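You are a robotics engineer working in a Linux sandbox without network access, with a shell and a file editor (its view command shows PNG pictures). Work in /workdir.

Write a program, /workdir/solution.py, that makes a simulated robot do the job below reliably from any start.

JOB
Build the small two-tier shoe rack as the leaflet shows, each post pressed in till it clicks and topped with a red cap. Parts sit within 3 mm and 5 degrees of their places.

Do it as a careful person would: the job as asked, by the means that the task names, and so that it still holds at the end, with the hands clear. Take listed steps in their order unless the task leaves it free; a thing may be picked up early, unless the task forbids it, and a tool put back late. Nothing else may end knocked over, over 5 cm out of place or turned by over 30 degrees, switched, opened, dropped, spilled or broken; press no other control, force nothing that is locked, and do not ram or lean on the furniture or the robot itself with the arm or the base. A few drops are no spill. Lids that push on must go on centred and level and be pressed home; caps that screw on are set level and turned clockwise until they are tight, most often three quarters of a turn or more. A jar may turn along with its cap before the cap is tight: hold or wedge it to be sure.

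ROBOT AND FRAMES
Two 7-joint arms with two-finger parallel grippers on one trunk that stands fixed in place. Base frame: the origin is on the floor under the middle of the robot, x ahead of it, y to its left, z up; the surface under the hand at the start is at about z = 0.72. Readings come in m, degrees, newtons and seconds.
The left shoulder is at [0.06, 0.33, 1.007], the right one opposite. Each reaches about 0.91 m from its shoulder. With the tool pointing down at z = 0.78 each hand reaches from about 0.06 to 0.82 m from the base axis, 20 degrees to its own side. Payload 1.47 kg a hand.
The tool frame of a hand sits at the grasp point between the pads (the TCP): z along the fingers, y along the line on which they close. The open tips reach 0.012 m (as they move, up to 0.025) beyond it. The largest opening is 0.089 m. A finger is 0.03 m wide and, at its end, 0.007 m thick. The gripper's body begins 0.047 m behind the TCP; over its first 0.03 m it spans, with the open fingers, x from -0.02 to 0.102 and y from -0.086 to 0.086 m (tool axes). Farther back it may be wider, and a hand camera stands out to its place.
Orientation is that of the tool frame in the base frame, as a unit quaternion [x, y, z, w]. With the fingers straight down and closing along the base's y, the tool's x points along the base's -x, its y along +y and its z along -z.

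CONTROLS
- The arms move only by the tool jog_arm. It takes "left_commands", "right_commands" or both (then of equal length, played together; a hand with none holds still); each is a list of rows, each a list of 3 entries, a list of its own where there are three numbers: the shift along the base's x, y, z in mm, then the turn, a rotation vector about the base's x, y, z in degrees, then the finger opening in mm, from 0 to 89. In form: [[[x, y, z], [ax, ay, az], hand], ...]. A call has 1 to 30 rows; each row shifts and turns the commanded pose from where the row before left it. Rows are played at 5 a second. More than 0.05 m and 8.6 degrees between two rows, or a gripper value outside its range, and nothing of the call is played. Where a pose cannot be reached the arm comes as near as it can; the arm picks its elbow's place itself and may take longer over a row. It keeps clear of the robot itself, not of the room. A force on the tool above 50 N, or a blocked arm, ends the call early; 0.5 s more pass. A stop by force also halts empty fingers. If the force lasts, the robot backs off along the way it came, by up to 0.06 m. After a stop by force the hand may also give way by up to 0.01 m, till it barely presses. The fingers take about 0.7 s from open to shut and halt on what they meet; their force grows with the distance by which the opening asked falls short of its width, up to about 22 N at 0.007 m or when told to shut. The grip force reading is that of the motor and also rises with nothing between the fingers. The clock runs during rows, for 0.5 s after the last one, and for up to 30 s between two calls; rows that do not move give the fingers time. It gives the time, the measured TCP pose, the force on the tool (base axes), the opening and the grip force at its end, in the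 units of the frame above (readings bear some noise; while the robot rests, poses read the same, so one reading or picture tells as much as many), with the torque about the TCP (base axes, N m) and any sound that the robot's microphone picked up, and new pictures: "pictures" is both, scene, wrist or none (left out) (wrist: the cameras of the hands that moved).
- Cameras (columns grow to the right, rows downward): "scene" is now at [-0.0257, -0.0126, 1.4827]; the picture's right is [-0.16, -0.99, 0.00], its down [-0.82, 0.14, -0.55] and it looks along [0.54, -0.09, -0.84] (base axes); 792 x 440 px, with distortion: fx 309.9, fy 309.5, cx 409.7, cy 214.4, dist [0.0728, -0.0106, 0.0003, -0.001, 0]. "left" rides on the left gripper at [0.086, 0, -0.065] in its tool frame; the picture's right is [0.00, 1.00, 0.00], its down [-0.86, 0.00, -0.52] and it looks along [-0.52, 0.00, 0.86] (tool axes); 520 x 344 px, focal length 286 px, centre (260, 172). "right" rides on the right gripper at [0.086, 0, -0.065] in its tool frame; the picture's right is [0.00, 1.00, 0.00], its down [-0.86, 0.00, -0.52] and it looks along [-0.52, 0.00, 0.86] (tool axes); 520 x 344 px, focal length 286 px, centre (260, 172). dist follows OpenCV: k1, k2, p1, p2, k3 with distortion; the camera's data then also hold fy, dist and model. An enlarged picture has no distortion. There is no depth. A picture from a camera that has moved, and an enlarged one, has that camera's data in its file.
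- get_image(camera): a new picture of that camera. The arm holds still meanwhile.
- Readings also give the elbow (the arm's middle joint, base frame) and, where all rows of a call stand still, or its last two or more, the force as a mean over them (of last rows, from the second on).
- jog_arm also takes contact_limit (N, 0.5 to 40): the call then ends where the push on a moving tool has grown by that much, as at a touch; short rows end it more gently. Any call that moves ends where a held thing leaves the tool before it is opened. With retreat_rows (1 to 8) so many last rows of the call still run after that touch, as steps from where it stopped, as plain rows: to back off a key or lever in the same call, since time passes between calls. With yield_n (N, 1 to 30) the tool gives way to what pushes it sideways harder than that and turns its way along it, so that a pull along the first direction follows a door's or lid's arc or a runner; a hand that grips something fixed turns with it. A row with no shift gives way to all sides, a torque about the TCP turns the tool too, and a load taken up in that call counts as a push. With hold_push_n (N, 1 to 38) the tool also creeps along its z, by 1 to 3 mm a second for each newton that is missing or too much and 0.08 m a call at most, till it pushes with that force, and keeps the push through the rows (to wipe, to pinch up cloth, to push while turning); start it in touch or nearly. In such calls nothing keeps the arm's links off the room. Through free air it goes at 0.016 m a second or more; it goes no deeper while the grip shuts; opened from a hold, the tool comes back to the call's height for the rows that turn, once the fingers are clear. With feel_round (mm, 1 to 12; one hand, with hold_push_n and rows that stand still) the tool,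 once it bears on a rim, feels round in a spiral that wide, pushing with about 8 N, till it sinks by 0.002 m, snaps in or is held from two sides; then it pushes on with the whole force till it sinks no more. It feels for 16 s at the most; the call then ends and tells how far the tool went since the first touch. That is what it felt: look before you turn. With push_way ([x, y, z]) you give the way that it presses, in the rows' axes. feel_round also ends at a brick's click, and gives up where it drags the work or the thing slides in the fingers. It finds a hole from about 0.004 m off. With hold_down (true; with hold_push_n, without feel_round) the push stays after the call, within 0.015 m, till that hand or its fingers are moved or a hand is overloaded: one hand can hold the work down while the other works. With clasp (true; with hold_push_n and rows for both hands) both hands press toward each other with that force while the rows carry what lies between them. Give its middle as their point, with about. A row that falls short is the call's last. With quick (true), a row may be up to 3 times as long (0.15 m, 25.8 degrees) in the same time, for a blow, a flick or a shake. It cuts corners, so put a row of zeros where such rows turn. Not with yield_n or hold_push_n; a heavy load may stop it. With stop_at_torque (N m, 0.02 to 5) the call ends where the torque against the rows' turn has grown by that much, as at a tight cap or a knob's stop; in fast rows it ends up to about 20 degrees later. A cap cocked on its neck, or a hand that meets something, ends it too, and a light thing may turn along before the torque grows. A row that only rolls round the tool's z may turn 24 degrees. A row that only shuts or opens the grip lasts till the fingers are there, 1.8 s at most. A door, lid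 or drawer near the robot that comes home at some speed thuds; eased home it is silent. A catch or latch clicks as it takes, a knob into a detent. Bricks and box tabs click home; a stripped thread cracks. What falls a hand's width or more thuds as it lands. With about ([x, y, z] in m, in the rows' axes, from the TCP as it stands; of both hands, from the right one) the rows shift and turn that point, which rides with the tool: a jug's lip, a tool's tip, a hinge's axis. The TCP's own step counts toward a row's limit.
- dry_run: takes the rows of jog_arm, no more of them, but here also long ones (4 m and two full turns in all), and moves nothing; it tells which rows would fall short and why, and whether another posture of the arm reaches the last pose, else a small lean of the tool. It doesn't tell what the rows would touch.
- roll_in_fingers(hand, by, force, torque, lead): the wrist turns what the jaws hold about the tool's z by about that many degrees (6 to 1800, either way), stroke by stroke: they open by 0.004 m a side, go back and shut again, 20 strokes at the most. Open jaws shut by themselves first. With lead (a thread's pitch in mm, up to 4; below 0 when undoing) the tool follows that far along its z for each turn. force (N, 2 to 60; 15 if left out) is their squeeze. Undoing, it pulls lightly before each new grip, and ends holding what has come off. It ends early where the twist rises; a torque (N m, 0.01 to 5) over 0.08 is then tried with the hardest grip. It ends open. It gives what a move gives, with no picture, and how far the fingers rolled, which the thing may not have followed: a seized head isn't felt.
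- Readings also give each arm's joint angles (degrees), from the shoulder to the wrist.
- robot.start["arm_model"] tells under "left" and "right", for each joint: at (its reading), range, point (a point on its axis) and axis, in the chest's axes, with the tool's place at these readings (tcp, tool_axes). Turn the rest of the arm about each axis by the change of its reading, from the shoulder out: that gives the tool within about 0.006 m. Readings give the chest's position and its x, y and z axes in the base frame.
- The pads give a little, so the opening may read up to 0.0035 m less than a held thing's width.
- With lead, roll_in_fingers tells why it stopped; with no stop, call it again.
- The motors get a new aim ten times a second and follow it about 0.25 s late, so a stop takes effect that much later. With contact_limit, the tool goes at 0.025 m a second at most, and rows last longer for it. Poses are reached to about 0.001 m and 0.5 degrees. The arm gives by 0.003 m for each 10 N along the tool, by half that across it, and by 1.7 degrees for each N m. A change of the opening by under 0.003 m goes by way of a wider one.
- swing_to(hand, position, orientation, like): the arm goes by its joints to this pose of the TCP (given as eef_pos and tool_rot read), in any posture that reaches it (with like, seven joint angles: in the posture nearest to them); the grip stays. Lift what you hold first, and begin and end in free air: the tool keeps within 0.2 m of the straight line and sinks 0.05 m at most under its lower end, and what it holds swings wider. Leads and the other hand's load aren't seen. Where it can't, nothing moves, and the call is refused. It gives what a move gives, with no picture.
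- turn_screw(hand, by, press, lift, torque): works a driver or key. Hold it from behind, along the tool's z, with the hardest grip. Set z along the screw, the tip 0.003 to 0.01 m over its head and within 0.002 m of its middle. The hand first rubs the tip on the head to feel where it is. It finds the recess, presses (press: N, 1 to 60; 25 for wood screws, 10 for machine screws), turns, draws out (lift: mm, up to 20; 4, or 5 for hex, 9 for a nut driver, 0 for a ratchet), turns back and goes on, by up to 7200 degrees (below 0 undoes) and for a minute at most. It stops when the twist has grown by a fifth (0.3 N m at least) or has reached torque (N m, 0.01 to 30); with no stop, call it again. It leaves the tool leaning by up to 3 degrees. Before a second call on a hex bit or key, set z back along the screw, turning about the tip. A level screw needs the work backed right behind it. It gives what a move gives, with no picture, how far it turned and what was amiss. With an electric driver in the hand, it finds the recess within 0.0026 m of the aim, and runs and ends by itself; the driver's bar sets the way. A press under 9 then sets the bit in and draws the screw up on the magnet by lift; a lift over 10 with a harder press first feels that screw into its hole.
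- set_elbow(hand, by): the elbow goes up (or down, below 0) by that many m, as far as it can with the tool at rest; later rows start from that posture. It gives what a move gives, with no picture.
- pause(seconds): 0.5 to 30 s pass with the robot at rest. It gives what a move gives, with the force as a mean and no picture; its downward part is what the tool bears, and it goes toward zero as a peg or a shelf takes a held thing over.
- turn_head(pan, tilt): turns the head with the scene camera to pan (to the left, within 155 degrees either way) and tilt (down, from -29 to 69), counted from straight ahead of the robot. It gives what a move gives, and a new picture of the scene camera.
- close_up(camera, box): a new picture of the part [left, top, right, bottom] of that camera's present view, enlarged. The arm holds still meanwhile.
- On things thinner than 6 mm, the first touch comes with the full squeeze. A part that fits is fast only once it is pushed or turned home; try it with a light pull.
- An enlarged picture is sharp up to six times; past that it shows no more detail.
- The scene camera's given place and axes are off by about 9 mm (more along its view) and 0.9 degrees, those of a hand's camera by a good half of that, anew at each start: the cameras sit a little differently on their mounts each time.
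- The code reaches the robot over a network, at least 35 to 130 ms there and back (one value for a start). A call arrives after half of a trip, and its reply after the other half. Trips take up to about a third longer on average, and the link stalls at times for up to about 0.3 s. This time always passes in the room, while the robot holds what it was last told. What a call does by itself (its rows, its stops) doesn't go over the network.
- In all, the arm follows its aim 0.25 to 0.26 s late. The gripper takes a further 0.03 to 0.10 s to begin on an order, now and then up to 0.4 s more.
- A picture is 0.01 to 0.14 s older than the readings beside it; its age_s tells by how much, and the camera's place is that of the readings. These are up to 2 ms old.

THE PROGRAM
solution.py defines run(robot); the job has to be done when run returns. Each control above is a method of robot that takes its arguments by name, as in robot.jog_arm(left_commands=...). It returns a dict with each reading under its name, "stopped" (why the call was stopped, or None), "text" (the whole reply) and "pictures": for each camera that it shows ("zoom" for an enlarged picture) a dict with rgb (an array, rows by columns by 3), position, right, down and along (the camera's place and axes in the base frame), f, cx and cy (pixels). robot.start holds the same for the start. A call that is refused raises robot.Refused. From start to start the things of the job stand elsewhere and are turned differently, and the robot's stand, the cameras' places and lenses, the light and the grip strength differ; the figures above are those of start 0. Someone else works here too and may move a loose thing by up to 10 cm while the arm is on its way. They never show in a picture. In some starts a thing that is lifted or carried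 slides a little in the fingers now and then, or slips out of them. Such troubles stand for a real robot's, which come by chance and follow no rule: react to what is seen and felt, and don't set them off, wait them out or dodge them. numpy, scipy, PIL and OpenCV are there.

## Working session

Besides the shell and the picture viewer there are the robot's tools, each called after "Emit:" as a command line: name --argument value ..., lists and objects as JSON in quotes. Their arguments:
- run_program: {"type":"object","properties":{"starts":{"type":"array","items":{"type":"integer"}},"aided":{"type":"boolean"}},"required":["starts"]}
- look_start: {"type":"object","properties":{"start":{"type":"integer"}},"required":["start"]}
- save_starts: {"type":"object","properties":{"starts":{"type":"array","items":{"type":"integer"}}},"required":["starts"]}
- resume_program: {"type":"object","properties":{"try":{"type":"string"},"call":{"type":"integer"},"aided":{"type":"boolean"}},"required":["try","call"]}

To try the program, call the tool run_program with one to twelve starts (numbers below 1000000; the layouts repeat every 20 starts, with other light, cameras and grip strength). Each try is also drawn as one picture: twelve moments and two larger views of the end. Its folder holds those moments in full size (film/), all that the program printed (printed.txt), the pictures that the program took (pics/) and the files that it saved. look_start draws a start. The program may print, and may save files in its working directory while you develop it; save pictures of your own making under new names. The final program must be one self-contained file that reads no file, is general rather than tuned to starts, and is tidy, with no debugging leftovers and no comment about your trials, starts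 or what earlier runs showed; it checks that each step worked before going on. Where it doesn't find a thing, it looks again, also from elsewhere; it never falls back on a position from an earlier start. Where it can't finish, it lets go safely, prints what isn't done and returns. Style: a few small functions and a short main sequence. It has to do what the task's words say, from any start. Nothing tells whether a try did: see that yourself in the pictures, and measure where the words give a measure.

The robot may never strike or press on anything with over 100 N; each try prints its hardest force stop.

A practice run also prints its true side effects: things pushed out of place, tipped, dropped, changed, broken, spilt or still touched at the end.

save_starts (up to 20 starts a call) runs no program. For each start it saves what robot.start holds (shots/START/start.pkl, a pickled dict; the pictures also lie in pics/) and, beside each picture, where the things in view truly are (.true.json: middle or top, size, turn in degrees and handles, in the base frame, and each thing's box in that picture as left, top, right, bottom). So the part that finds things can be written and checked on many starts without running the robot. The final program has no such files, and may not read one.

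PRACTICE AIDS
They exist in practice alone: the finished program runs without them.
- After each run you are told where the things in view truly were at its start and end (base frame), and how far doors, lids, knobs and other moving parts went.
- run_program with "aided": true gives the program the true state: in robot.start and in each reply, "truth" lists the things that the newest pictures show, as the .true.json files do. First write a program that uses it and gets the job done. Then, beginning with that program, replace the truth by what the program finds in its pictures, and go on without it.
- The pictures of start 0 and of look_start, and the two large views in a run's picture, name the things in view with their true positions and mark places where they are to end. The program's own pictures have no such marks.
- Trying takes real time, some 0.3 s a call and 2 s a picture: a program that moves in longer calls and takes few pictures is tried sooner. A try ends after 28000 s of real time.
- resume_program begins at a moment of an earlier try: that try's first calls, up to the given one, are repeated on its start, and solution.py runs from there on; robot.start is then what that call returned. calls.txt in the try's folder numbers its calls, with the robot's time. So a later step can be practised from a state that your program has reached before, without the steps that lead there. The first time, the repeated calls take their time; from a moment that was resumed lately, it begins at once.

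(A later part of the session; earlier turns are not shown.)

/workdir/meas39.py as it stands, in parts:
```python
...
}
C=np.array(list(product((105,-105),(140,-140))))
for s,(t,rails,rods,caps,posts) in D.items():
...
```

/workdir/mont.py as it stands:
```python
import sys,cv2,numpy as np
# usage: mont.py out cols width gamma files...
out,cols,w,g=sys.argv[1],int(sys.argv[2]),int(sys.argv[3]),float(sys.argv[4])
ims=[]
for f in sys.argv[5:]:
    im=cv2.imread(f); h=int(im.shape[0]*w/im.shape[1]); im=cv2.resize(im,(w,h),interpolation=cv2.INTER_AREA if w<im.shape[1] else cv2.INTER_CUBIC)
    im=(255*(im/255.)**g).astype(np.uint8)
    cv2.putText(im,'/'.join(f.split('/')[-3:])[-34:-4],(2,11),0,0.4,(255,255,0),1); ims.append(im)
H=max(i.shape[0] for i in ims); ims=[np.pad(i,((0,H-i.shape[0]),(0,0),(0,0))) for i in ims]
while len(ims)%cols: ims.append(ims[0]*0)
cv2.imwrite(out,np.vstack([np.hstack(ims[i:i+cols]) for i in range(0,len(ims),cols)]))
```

View /workdir/m.jpg

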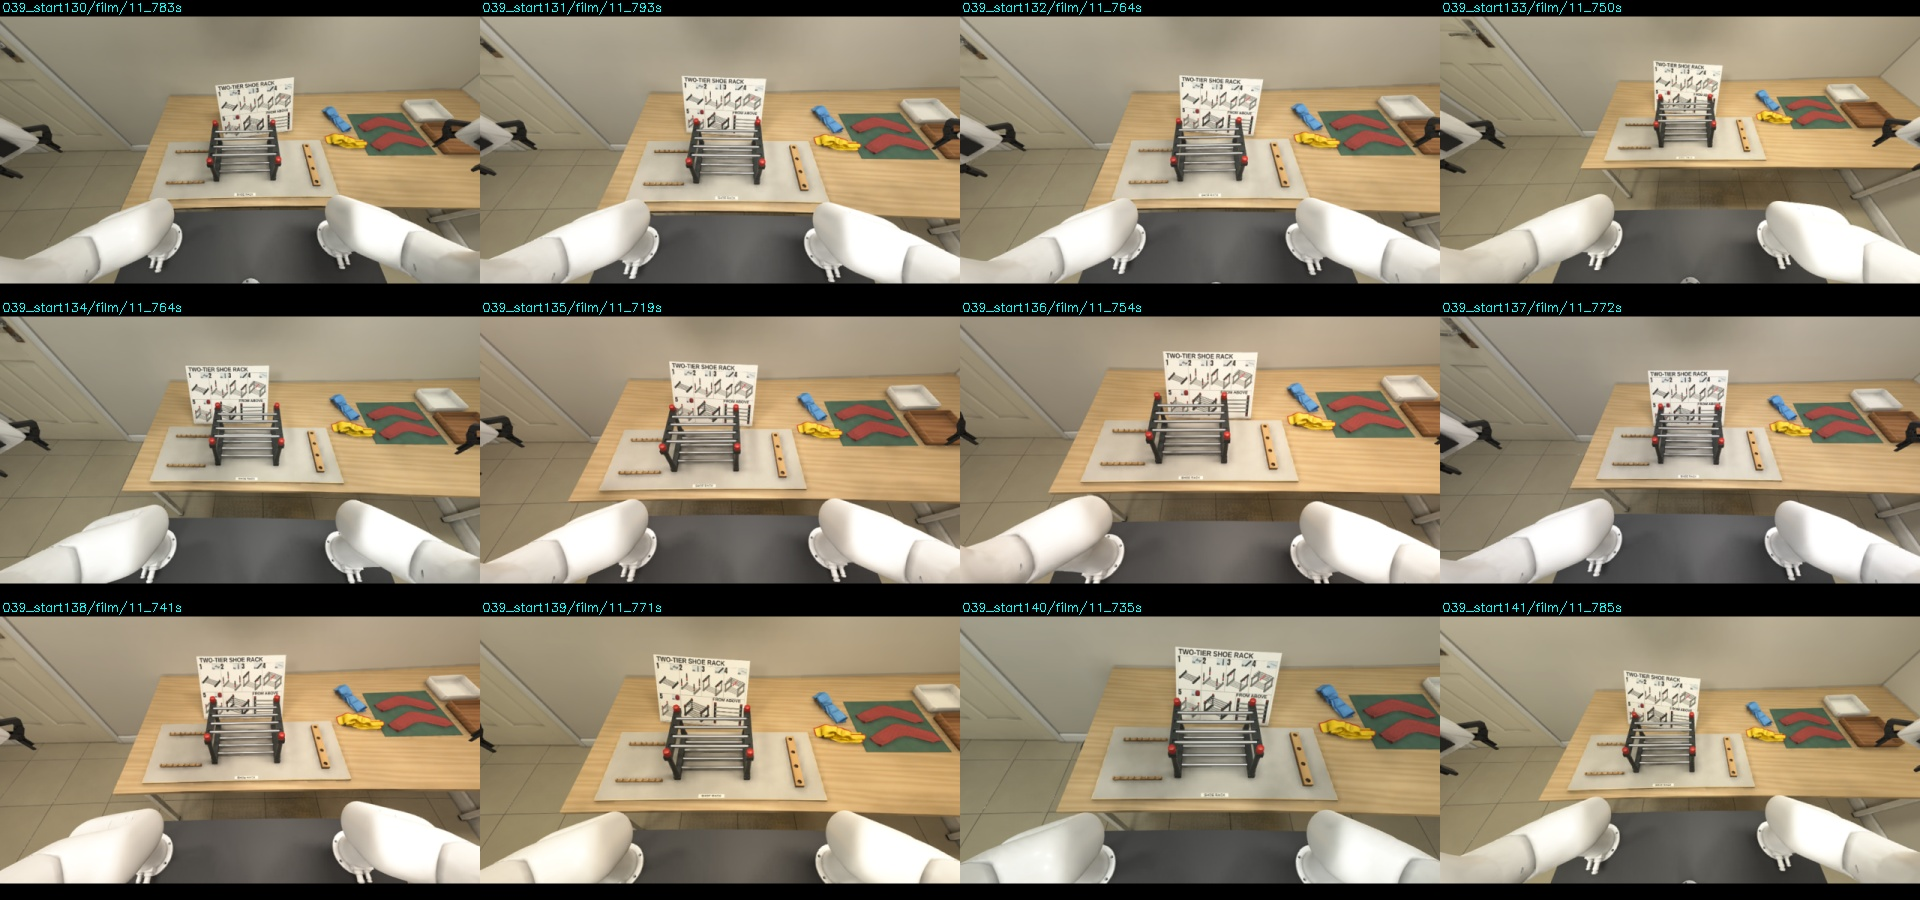

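Emit:
run_program --starts '[142,143,144,145,146,147,148,149]' --aided false

```text
start 142: the program ran to its end; ended at 797 s after 520 calls; force stops 0; side effects: none; picture: runs/040_start142/film.png
truly, at the start (base frame, m): notched rail middle [0.478, -0.297, 0.742], turned 90.0 degrees; notched rail middle [0.51, -0.427, 0.742], turned -85.0 degrees; steel rod middle [0.44, 0.186, 0.747], turned 0.0 degrees; steel rod middle [0.44, 0.236, 0.747], turned 0.0 degrees; steel rod middle [0.44, 0.286, 0.747], turned 0.0 degrees; steel rod middle [0.44, 0.336, 0.747], turned 0.0 degrees; red end cap middle [0.305, -0.07, 0.742], turned -116.0 degrees; red end cap middle [0.314, 0.142, 0.742], turned 52.0 degrees; red end cap middle [0.287, -0.301, 0.742], turned 133.0 degrees; red end cap middle [0.498, -0.229, 0.742], turned -156.0 degrees; round post middle [0.34, -0.375, 0.813], turned -90.0 degrees; round post middle [0.41, -0.375, 0.813], turned -90.0 degrees; round post middle [0.48, -0.375, 0.813], turned -90.0 degrees; round post middle [0.55, -0.375, 0.813], turned -90.0 degrees; lower tier middle [0.47, -0.03, 0.752], turned -90.0 degrees; shoe rack work board middle [0.44, -0.03, 0.734], turned -90.0 degrees
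truly, at the end (base frame, m): notched rail middle [0.468, 0.11, 0.894], turned -89.0 degrees; notched rail middle [0.472, -0.17, 0.894], turned 91.0 degrees; steel rod middle [0.404, -0.032, 0.897], turned -89.0 degrees; steel rod middle [0.536, -0.03, 0.897], turned -89.0 degrees; steel rod middle [0.492, -0.031, 0.898], turned -89.0 degrees; steel rod middle [0.448, -0.031, 0.897], turned -89.0 degrees; red end cap middle [0.577, -0.168, 0.917], turned 97.0 degrees; red end cap middle [0.367, -0.172, 0.917], turned -129.0 degrees; red end cap middle [0.573, 0.112, 0.917], turned -105.0 degrees; red end cap middle [0.363, 0.108, 0.917], turned -65.0 degrees; round post middle [0.363, 0.109, 0.838], turned -14.0 degrees; round post middle [0.367, -0.171, 0.838], turned -29.0 degrees; round post middle [0.573, 0.112, 0.838], turned 46.0 degrees; round post middle [0.577, -0.168, 0.838], turned -103.0 degrees
Trying again: a cap has moved.
The shoe rack is built.

start 143: the program ran to its end; ended at 849 s after 566 calls; force stops 0; side effects: none; picture: runs/040_start143/film.png
truly, at the start (base frame, m): notched rail middle [0.401, -0.404, 0.742], turned 84.0 degrees; notched rail middle [0.46, -0.255, 0.742], turned 90.0 degrees; steel rod middle [0.44, 0.236, 0.747], turned 0.0 degrees; steel rod middle [0.44, 0.286, 0.747], turned 0.0 degrees; steel rod middle [0.44, 0.336, 0.747], turned 0.0 degrees; steel rod middle [0.44, 0.386, 0.747], turned 0.0 degrees; red end cap middle [0.315, 0.157, 0.742], turned 41.0 degrees; red end cap middle [0.279, -0.252, 0.742], turned -88.0 degrees; red end cap middle [0.3, -0.107, 0.742], turned 93.0 degrees; red end cap middle [0.291, -0.187, 0.742], turned 141.0 degrees; round post middle [0.34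, -0.325, 0.813], turned -90.0 degrees; round post middle [0.41, -0.325, 0.813], turned -90.0 degrees; round post middle [0.48, -0.325, 0.813], turned -90.0 degrees; round post middle [0.55, -0.325, 0.813], turned -90.0 degrees; lower tier middle [0.47, 0.02, 0.752], turned -90.0 degrees; shoe rack work board middle [0.44, 0.02, 0.734], turned -90.0 degrees
truly, at the end (base frame, m): notched rail middle [0.469, -0.121, 0.894], turned 90.0 degrees; notched rail middle [0.469, 0.158, 0.894], turned -90.0 degrees; steel rod middle [0.403, 0.018, 0.898], turned -90.0 degrees; steel rod middle [0.535, 0.018, 0.898], turned -90.0 degrees; steel rod middle [0.491, 0.018, 0.898], turned -90.0 degrees; steel rod middle [0.447, 0.018, 0.897], turned -90.0 degrees; red end cap middle [0.364, -0.121, 0.917], turned -139.0 degrees; red end cap middle [0.574, -0.122, 0.917], turned -105.0 degrees; red end cap middle [0.364, 0.158, 0.917], turned -116.0 degrees; red end cap middle [0.574, 0.158, 0.917], turned -159.0 degrees; round post middle [0.364, 0.158, 0.838], turned -60.0 degrees; round post middle [0.364, -0.122, 0.838], turned -75.0 degrees; round post middle [0.574, 0.158, 0.838], turned -45.0 degrees; round post middle [0.574, -0.122, 0.838], turned -30.0 degrees
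Trying again: a rail lies where the fingers cannot take it.
The shoe rack is built.

start 144: the program ran to its end; ended at 755 s after 511 calls; force stops 0; side effects: none; picture: runs/040_start144/film.png
truly, at the start (base frame, m): notched rail middle [0.383, -0.34, 0.742], turned 84.0 degrees; notched rail middle [0.46, -0.205, 0.742], turned 90.0 degrees; steel rod middle [0.44, 0.286, 0.747], turned 0.0 degrees; steel rod middle [0.44, 0.336, 0.747], turned 0.0 degrees; steel rod middle [0.44, 0.386, 0.747], turned 0.0 degrees; steel rod middle [0.44, 0.436, 0.747], turned 0.0 degrees; red end cap middle [0.352, 0.249, 0.742], turned 85.0 degrees; red end cap middle [0.295, 0.095, 0.742], turned -112.0 degrees; red end cap middle [0.276, -0.06, 0.742], turned -162.0 degrees; red end cap middle [0.504, -0.139, 0.742], turned 111.0 degrees; round post middle [0.34, -0.275, 0.813], turned -90.0 degrees; round post middle [0.41, -0.275, 0.813], turned -90.0 degrees; round post middle [0.48, -0.275, 0.813], turned -90.0 degrees; round post middle [0.55, -0.275, 0.813], turned -90.0 degrees; lower tier middle [0.47, 0.07, 0.752], turned -90.0 degrees; shoe rack work board middle [0.44, 0.07, 0.734], turned -90.0 degrees
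truly, at the end (base frame, m): notched rail middle [0.47, -0.069, 0.894], turned 90.0 degrees; notched rail middle [0.47, 0.211, 0.894], turned -90.0 degrees; steel rod middle [0.405, 0.071, 0.897], turned -90.0 degrees; steel rod middle [0.537, 0.071, 0.898], turned -90.0 degrees; steel rod middle [0.492, 0.071, 0.897], turned -90.0 degrees; steel rod middle [0.448, 0.071, 0.897], turned -90.0 degrees; red end cap middle [0.365, -0.069, 0.917], turned -19.0 degrees; red end cap middle [0.576, 0.211, 0.917], turned -52.0 degrees; red end cap middle [0.366, 0.211, 0.917], turned -12.0 degrees; red end cap middle [0.575, -0.069, 0.917], turned 171.0 degrees; round post middle [0.576, 0.211, 0.838], turned -45.0 degrees; round post middle [0.366, 0.211, 0.838], turned -75.0 degrees; round post middle [0.365, -0.069, 0.838], turned -75.0 degrees; round post middle [0.575, -0.069, 0.838], turned -30.0 degrees
The shoe rack is built.

start 145: the program ran to its end; ended at 1103 s after 607 calls; force stops 0; side effects: none; picture: runs/040_start145/film.png
truly, at the start (base frame, m): notched rail middle [0.51, -0.19, 0.742], turned -90.0 degrees; notched rail middle [0.675, -0.255, 0.741], turned 79.0 degrees; steel rod middle [0.49, 0.236, 0.747], turned 0.0 degrees; steel rod middle [0.49, 0.286, 0.747], turned 0.0 degrees; steel rod middle [0.49, 0.336, 0.747], turned 0.0 degrees; steel rod middle [0.49, 0.386, 0.747], turned 0.0 degrees; red end cap middle [0.331, 0.118, 0.742], turned -175.0 degrees; red end cap middle [0.336, 0.194, 0.742], turned -105.0 degrees; red end cap middle [0.369, 0.02, 0.742], turned 73.0 degrees; red end cap middle [0.347, -0.112, 0.742], turned -38.0 degrees; round post middle [0.39, -0.325, 0.813], turned -90.0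 degrees; round post middle [0.46, -0.325, 0.813], turned -90.0 degrees; round post middle [0.53, -0.325, 0.813], turned -90.0 degrees; round post middle [0.6, -0.325, 0.813], turned -90.0 degrees; lower tier middle [0.52, 0.02, 0.752], turned -90.0 degrees; shoe rack work board middle [0.49, 0.02, 0.734], turned -90.0 degrees
truly, at the end (base frame, m): notched rail middle [0.521, 0.16, 0.894], turned -90.0 degrees; notched rail middle [0.52, -0.119, 0.894], turned 90.0 degrees; steel rod middle [0.455, 0.02, 0.898], turned 90.0 degrees; steel rod middle [0.587, 0.021, 0.898], turned -90.0 degrees; steel rod middle [0.543, 0.021, 0.898], turned -90.0 degrees; steel rod middle [0.498, 0.021, 0.897], turned -90.0 degrees; red end cap middle [0.626, 0.161, 0.917], turned -50.0 degrees; red end cap middle [0.625, -0.119, 0.917], turned 135.0 degrees; red end cap middle [0.416, 0.16, 0.917], turned 163.0 degrees; red end cap middle [0.415, -0.119, 0.917], turned 165.0 degrees; round post middle [0.626, 0.16, 0.838], turned -45.0 degrees; round post middle [0.416, 0.16, 0.838], turned -75.0 degrees; round post middle [0.415, -0.119, 0.838], turned -105.0 degrees; round post middle [0.625, -0.12, 0.838], turned -30.0 degrees
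Trying again: a rail has slipped out.
Trying again: a rod has slipped out.
Trying again: a rod is not where it was.
Trying again: a rod is not where it was.
Trying again: a rod is not where it was.
Trying again: a rod is not where it was.
The shoe rack is built.

start 146: the program ran to its end; ended at 845 s after 541 calls; force stops 0; side effects: none; picture: runs/040_start146/film.png
truly, at the start (base frame, m): notched rail middle [0.46, -0.24, 0.742], turned -90.0 degrees; notched rail middle [0.537, -0.47, 0.742], turned -96.0 degrees; steel rod middle [0.44, 0.186, 0.747], turned 0.0 degrees; steel rod middle [0.44, 0.236, 0.747], turned 0.0 degrees; steel rod middle [0.44, 0.286, 0.747], turned 0.0 degrees; steel rod middle [0.44, 0.336, 0.747], turned 0.0 degrees; red end cap middle [0.283, 0.061, 0.742], turned 178.0 degrees; red end cap middle [0.304, -0.283, 0.742], turned 41.0 degrees; red end cap middle [0.317, 0.144, 0.742], turned 143.0 degrees; red end cap middle [0.287, -0.185, 0.742], turned 57.0 degrees; round post middle [0.34, -0.375, 0.813], turned -90.0 degrees; round post middle [0.41, -0.375, 0.813], turned -90.0 degrees; round post middle [0.48, -0.375, 0.813], turned -90.0 degrees; round post middle [0.55, -0.375, 0.813], turned -90.0 degrees; lower tier middle [0.47, -0.03, 0.752], turned -90.0 degrees; yellow duster middle [0.585, -0.598, 0.74], its own corners [[0.63, -0.502, 0.731], [0.6, -0.588, 0.72], [0.557, -0.69, 0.729], [0.575, -0.709, 0.748]], 19% lying open
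truly, at the end (base frame, m): notched rail middle [0.471, 0.11, 0.894], turned -90.0 degrees; notched rail middle [0.471, -0.17, 0.894], turned 90.0 degrees; steel rod middle [0.405, -0.031, 0.898], turned -90.0 degrees; steel rod middle [0.537, -0.031, 0.898], turned -90.0 degrees; steel rod middle [0.493, -0.031, 0.897], turned -90.0 degrees; steel rod middle [0.449, -0.03, 0.898], turned -90.0 degrees; red end cap middle [0.576, 0.111, 0.917], turned -62.0 degrees; red end cap middle [0.365, 0.11, 0.917], turned 26.0 degrees; red end cap middle [0.366, -0.17, 0.917], turned -48.0 degrees; red end cap middle [0.576, -0.169, 0.917], turned -85.0 degrees; round post middle [0.365, 0.11, 0.838], turned 16.0 degrees; round post middle [0.366, -0.17, 0.838], turned -89.0 degrees; round post middle [0.575, 0.111, 0.838], turned -45.0 degrees; round post middle [0.576, -0.17, 0.838], turned -105.0 degrees
Trying again: a cap has slipped out.
The shoe rack is built.

start 147: the program ran to its end; ended at 789 s after 519 calls; force stops 0; side effects: none; picture: runs/040_start147/film.png
truly, at the start (base frame, m): notched rail middle [0.41, -0.14, 0.742], turned -90.0 degrees; notched rail middle [0.469, -0.227, 0.742], turned 89.0 degrees; steel rod middle [0.39, 0.286, 0.747], turned 0.0 degrees; steel rod middle [0.39, 0.336, 0.747], turned 0.0 degrees; steel rod middle [0.39, 0.386, 0.747], turned 0.0 degrees; steel rod middle [0.39, 0.436, 0.747], turned 0.0 degrees; red end cap middle [0.232, -0.147, 0.742], turned 178.0 degrees; red end cap middle [0.241, 0.211, 0.742], turned -179.0 degrees; red end cap middle [0.29, -0.228, 0.742], turned 38.0 degrees; red end cap middle [0.266, 0.032, 0.742], turned -69.0 degrees; round post middle [0.29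, -0.275, 0.813], turned -90.0 degrees; round post middle [0.36, -0.275, 0.813], turned -90.0 degrees; round post middle [0.43, -0.275, 0.813], turned -90.0 degrees; round post middle [0.5, -0.275, 0.813], turned -90.0 degrees; lower tier middle [0.42, 0.07, 0.752], turned -90.0 degrees; shoe rack work board middle [0.39, 0.07, 0.734], turned -90.0 degrees
truly, at the end (base frame, m): notched rail middle [0.419, 0.211, 0.894], turned -90.0 degrees; notched rail middle [0.421, -0.069, 0.894], turned 91.0 degrees; steel rod middle [0.354, 0.07, 0.898], turned -90.0 degrees; steel rod middle [0.486, 0.071, 0.898], turned -90.0 degrees; steel rod middle [0.442, 0.071, 0.898], turned -90.0 degrees; steel rod middle [0.398, 0.07, 0.898], turned -90.0 degrees; red end cap middle [0.314, 0.21, 0.917], turned 104.0 degrees; red end cap middle [0.316, -0.07, 0.917], turned -73.0 degrees; red end cap middle [0.526, -0.068, 0.917], turned -48.0 degrees; red end cap middle [0.524, 0.212, 0.917], turned 37.0 degrees; round post middle [0.314, 0.21, 0.838], turned 0.0 degrees; round post middle [0.524, 0.211, 0.838], turned -29.0 degrees; round post middle [0.316, -0.07, 0.838], turned -14.0 degrees; round post middle [0.526, -0.069, 0.838], turned -29.0 degrees; yellow duster middle [0.535, -0.498, 0.74], its own corners [[0.58, -0.402, 0.73], [0.55, -0.488, 0.72], [0.507, -0.59, 0.729], [0.526, -0.608, 0.747]], 19% lying open
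The shoe rack is built.

start 148: the program ran to its end; ended at 904 s after 577 calls; force stops 0; side effects: none; picture: runs/040_start148/film.png
truly, at the start (base frame, m): notched rail middle [0.41, -0.14, 0.742], turned -90.0 degrees; notched rail middle [0.41, -0.205, 0.742], turned 90.0 degrees; steel rod middle [0.39, 0.286, 0.747], turned 0.0 degrees; steel rod middle [0.39, 0.336, 0.747], turned 0.0 degrees; steel rod middle [0.39, 0.386, 0.747], turned 0.0 degrees; steel rod middle [0.39, 0.436, 0.747], turned 0.0 degrees; red end cap middle [0.227, 0.155, 0.742], turned -1.0 degrees; red end cap middle [0.252, 0.061, 0.742], turned 152.0 degrees; red end cap middle [0.251, 0.006, 0.742], turned -5.0 degrees; red end cap middle [0.298, -0.319, 0.742], turned 162.0 degrees; round post middle [0.29, -0.275, 0.813], turned -90.0 degrees; round post middle [0.36, -0.275, 0.813], turned -90.0 degrees; round post middle [0.43, -0.275, 0.813], turned -90.0 degrees; round post middle [0.5, -0.275, 0.813], turned -90.0 degrees; lower tier middle [0.42, 0.07, 0.752], turned -90.0 degrees; shoe rack work board middle [0.39, 0.07, 0.734], turned -90.0 degrees
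truly, at the end (base frame, m): notched rail middle [0.42, -0.069, 0.894], turned 90.0 degrees; notched rail middle [0.42, 0.211, 0.894], turned -90.0 degrees; steel rod middle [0.354, 0.072, 0.897], turned -90.0 degrees; steel rod middle [0.486, 0.07, 0.898], turned -90.0 degrees; steel rod middle [0.442, 0.071, 0.898], turned -90.0 degrees; steel rod middle [0.398, 0.072, 0.897], turned -90.0 degrees; red end cap middle [0.525, -0.07, 0.917], turned 44.0 degrees; red end cap middle [0.525, 0.211, 0.917], turned -148.0 degrees; red end cap middle [0.315, 0.211, 0.917], turned 84.0 degrees; red end cap middle [0.315, -0.069, 0.917], turned 72.0 degrees; round post middle [0.315, 0.211, 0.838], turned -75.0 degrees; round post middle [0.525, 0.211, 0.838], turned -60.0 degrees; round post middle [0.315, -0.069, 0.838], turned -15.0 degrees; round post middle [0.525, -0.069, 0.838], turned -105.0 degrees; yellow duster middle [0.535, -0.498, 0.74], its own corners [[0.58, -0.402, 0.73], [0.55, -0.488, 0.72], [0.507, -0.59, 0.729], [0.526, -0.608, 0.747]], 19% lying open
Trying again: the rail cannot be brought to its place as it is held.
Trying again: a rail has slipped out.
The shoe rack is built.

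start 149: the program ran to its end; ended at 832 s after 532 calls; force stops 0; side effects: none; picture: runs/040_start149/film.png
truly, at the start (base frame, m): notched rail middle [0.736, -0.228, 0.742], turned 92.0 degrees; notched rail middle [0.733, -0.28, 0.742], turned 87.0 degrees; steel rod middle [0.59, 0.236, 0.747], turned 0.0 degrees; steel rod middle [0.59, 0.286, 0.747], turned 0.0 degrees; steel rod middle [0.59, 0.336, 0.747], turned 0.0 degrees; steel rod middle [0.59, 0.386, 0.747], turned 0.0 degrees; red end cap middle [0.445, -0.153, 0.742], turned -52.0 degrees; red end cap middle [0.459, -0.066, 0.742], turned 162.0 degrees; red end cap middle [0.453, 0.099, 0.742], turned 89.0 degrees; red end cap middle [0.436, 0.197, 0.742], turned 155.0 degrees; round post middle [0.49, -0.325, 0.813], turned -90.0 degrees; round post middle [0.56, -0.325, 0.813], turned -90.0 degrees; round post middle [0.63, -0.325, 0.813], turned -90.0 degrees; round post middle [0.7, -0.325, 0.813], turned -90.0 degrees; lower tier middle [0.62, 0.02, 0.752], turned -90.0 degrees; shoe rack work board middle [0.59, 0.02, 0.734], turned -90.0 degrees
truly, at the end (base frame, m): notched rail middle [0.621, -0.12, 0.894], turned 90.0 degrees; notched rail middle [0.62, 0.161, 0.894], turned -90.0 degrees; steel rod middle [0.555, 0.02, 0.898], turned -90.0 degrees; steel rod middle [0.686, 0.02, 0.898], turned -90.0 degrees; steel rod middle [0.642, 0.02, 0.897], turned -90.0 degrees; steel rod middle [0.598, 0.019, 0.897], turned -90.0 degrees; red end cap middle [0.726, -0.119, 0.917], turned -127.0 degrees; red end cap middle [0.515, -0.12, 0.917], turned -3.0 degrees; red end cap middle [0.514, 0.16, 0.917], turned -106.0 degrees; red end cap middle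 [0.724, 0.161, 0.917], turned 141.0 degrees; round post middle [0.724, 0.161, 0.838], turned -45.0 degrees; round post middle [0.514, 0.16, 0.838], turned -105.0 degrees; round post middle [0.515, -0.12, 0.838], turned -29.0 degrees; round post middle [0.725, -0.119, 0.838], turned -75.0 degrees
The shoe rack is built.
```

```bash
cd /workdir && python3 - <<'E'
s=open('meas39.py').read()
a=s.index('D={'); b=s.index('C=np.array')
new='''D={
142:((470,-30),[(468,110,894,-89),(472,-170,894,91)],[(404,-32,897,-89),(536,-30,897,-89),(492,-31,898,-89),(448,-31,897,-89)],[(577,-168),(367,-172),(573,112),(363,108)],[(363,109),(367,-171),(573,112),(577,-168)]),
143:((470,20),[(469,-121,894,90),(469,158,894,-90)],[(403,18,898,-90),(535,18,898,-90),(491,18,898,-90),(447,18,897,-90)],[(364,-121),(574,-122),(364,158),(574,158)],[(364,158),(364,-122),(574,158),(574,-122)]),
144:((470,70),[(470,-69,894,90),(470,211,894,-90)],[(405,71,897,-90),(537,71,898,-90),(492,71,897,-90),(448,71,897,-90)],[(365,-69),(576,211),(366,211),(575,-69)],[(576,211),(366,211),(365,-69),(575,-69)]),
145:((520,20),[(521,160,894,-90),(520,-119,894,90)],[(455,20,898,90),(587,21,898,-90),(543,21,898,-90),(498,21,897,-90)],[(626,161),(625,-119),(416,160),(415,-119)],[(626,160),(416,160),(415,-119),(625,-120)]),
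146:((470,-30),[(471,110,894,-90),(471,-170,894,90)],[(405,-31,898,-90),(537,-31,898,-90),(493,-31,897,-90),(449,-30,898,-90)],[(576,111),(365,110),(366,-170),(576,-169)],[(365,110),(366,-170),(575,111),(576,-170)]),
147:((420,70),[(419,211,894,-90),(421,-69,894,91)],[(354,70,898,-90),(486,71,898,-90),(442,71,898,-90),(398,70,898,-90)],[(314,210),(316,-70),(526,-68),(524,212)],[(314,210),(524,211),(316,-70),(526,-69)]),
148:((420,70),[(420,-69,894,90),(420,211,894,-90)],[(354,72,897,-90),(486,70,898,-90),(442,71,898,-90),(398,72,897,-90)],[(525,-70),(525,211),(315,211),(315,-69)],[(315,211),(525,211),(315,-69),(525,-69)]),
149:((620,20),[(621,-120,894,90),(620,161,894,-90)],[(555,20,898,-90),(686,20,898,-90),(642,20,897,-90),(598,19,897,-90)],[(726,-119),(515,-120),(514,160),(724,161)],[(724,161),(514,160),(515,-120),(725,-119)]),
}
'''
exec(s[:a]+new+s[b:])
E
python3 mont.py m.jpg 4 480 1 $(for s in 142 143 144 145 146 147 148 149; do ls runs/040_start$s/film/11_*; done); cmp solution.py final_039.py && cmp solution.py runs/040_start149/solution.py && echo "solution.py is the file that was run"
```

```text
142 rack slid 0.5 mm, 0.8 deg | mm: posts 0.0 rails 0.5 rods 1.8 caps 1.0 | deg 0.2
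143 rack slid 2.2 mm, 0.0 deg | mm: posts 0.0 rails 1.0 rods 0.0 caps 1.0 | deg 0.0
144 rack slid 1.1 mm, -0.1 deg | mm: posts 0.3 rails 0.8 rods 0.5 caps 0.3 | deg 0.1
145 rack slid 0.6 mm, -0.2 deg | mm: posts 0.6 rails 0.8 rods 1.1 caps 1.1 | deg 0.2
146 rack slid 0.6 mm, 0.2 deg | mm: posts 0.6 rails 1.0 rods 1.5 caps 1.0 | deg 0.2
147 rack slid 0.5 mm, 0.4 deg | mm: posts 0.2 rails 0.5 rods 0.4 caps 0.9 | deg 0.6
148 rack slid 1.0 mm, 0.0 deg | mm: posts 0.0 rails 0.0 rods 1.0 caps 1.0 | deg 0.0
149 rack slid 0.7 mm, 0.2 deg | mm: posts 0.1 rails 1.2 rods 1.5 caps 0.9 | deg 0.2
solution.py is the file that was run
```

View /workdir/runs/040_start145/film.png

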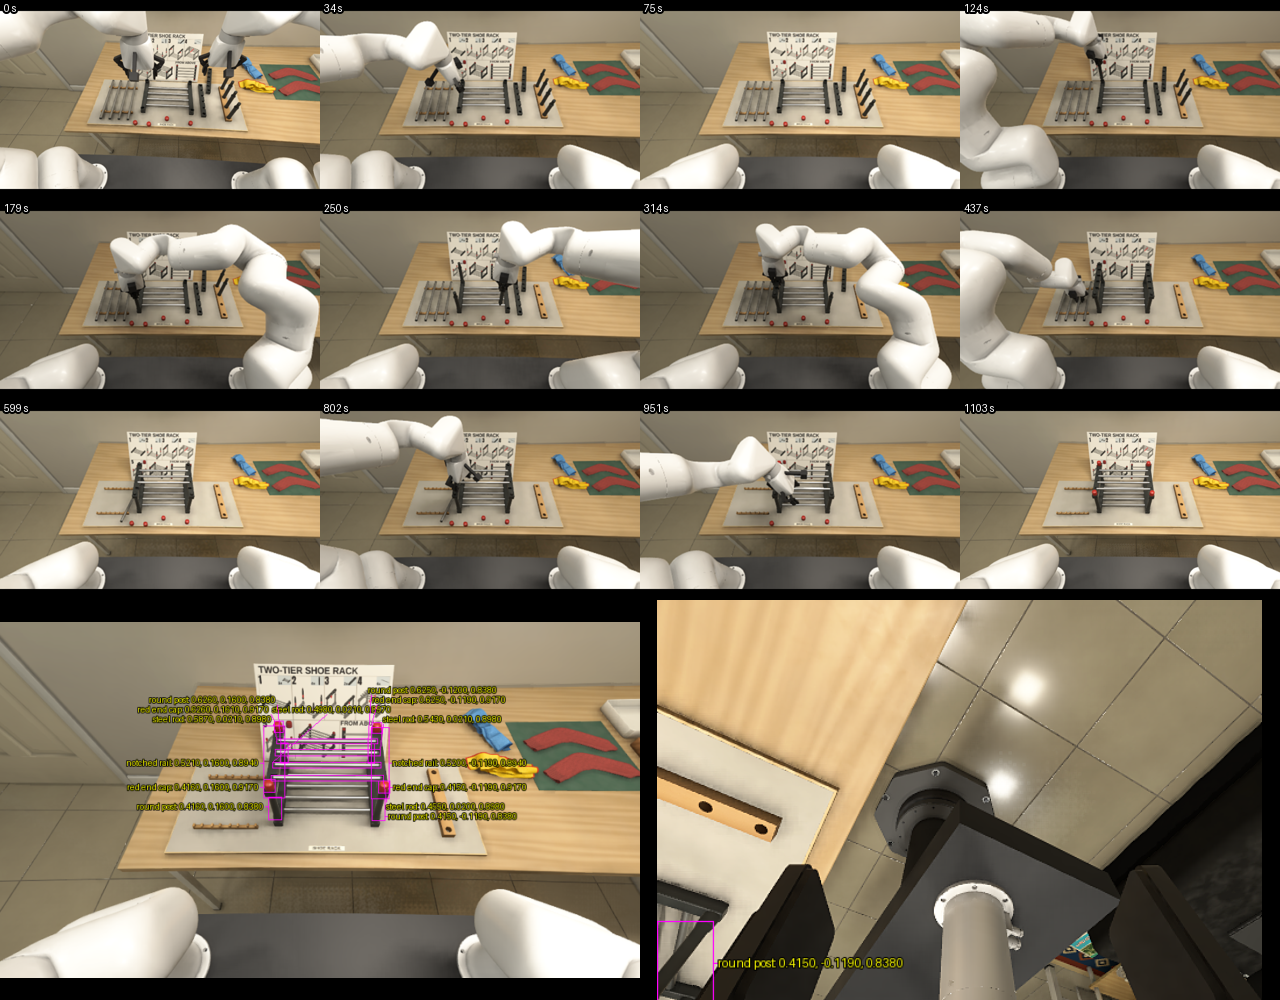

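View /workdir/m.jpg

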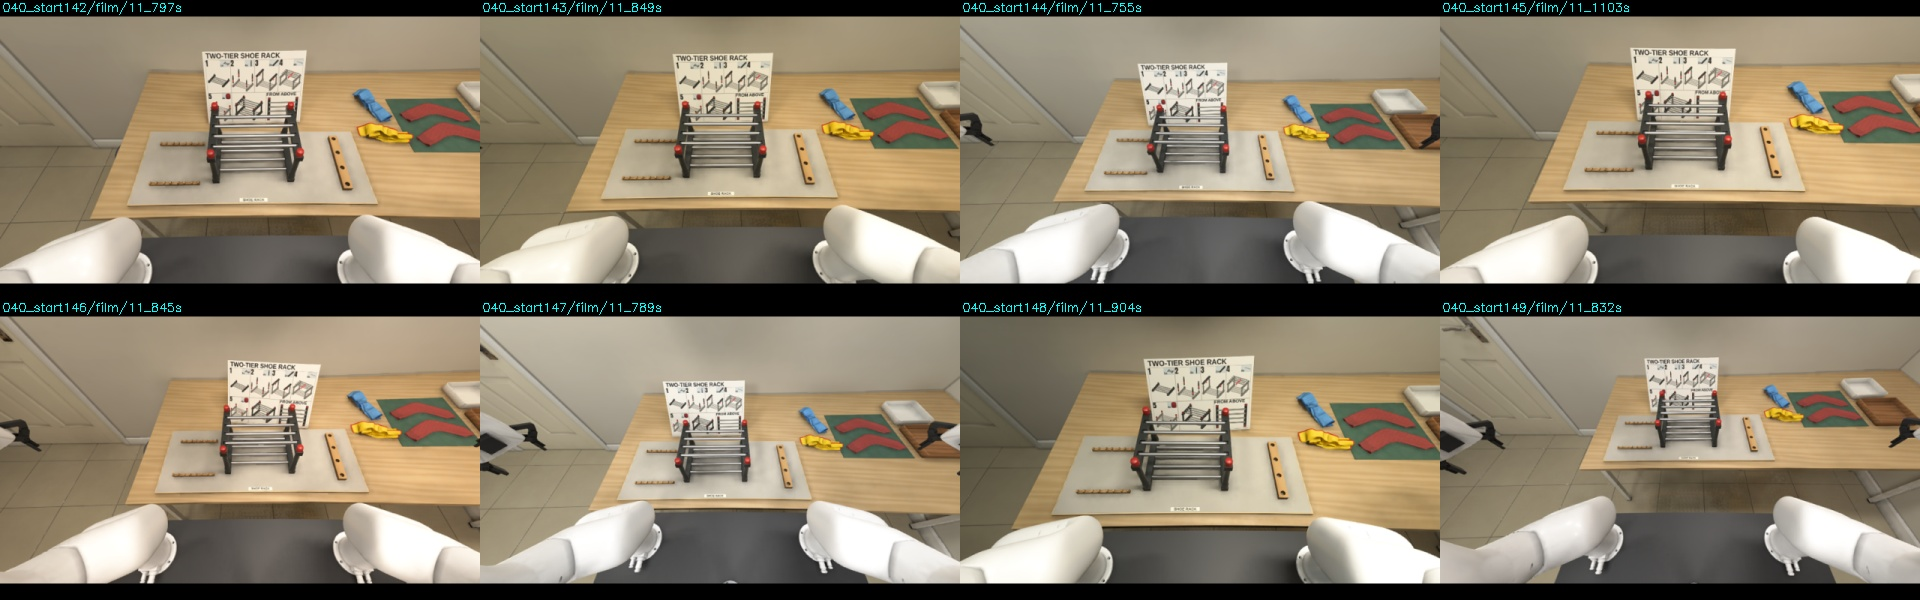

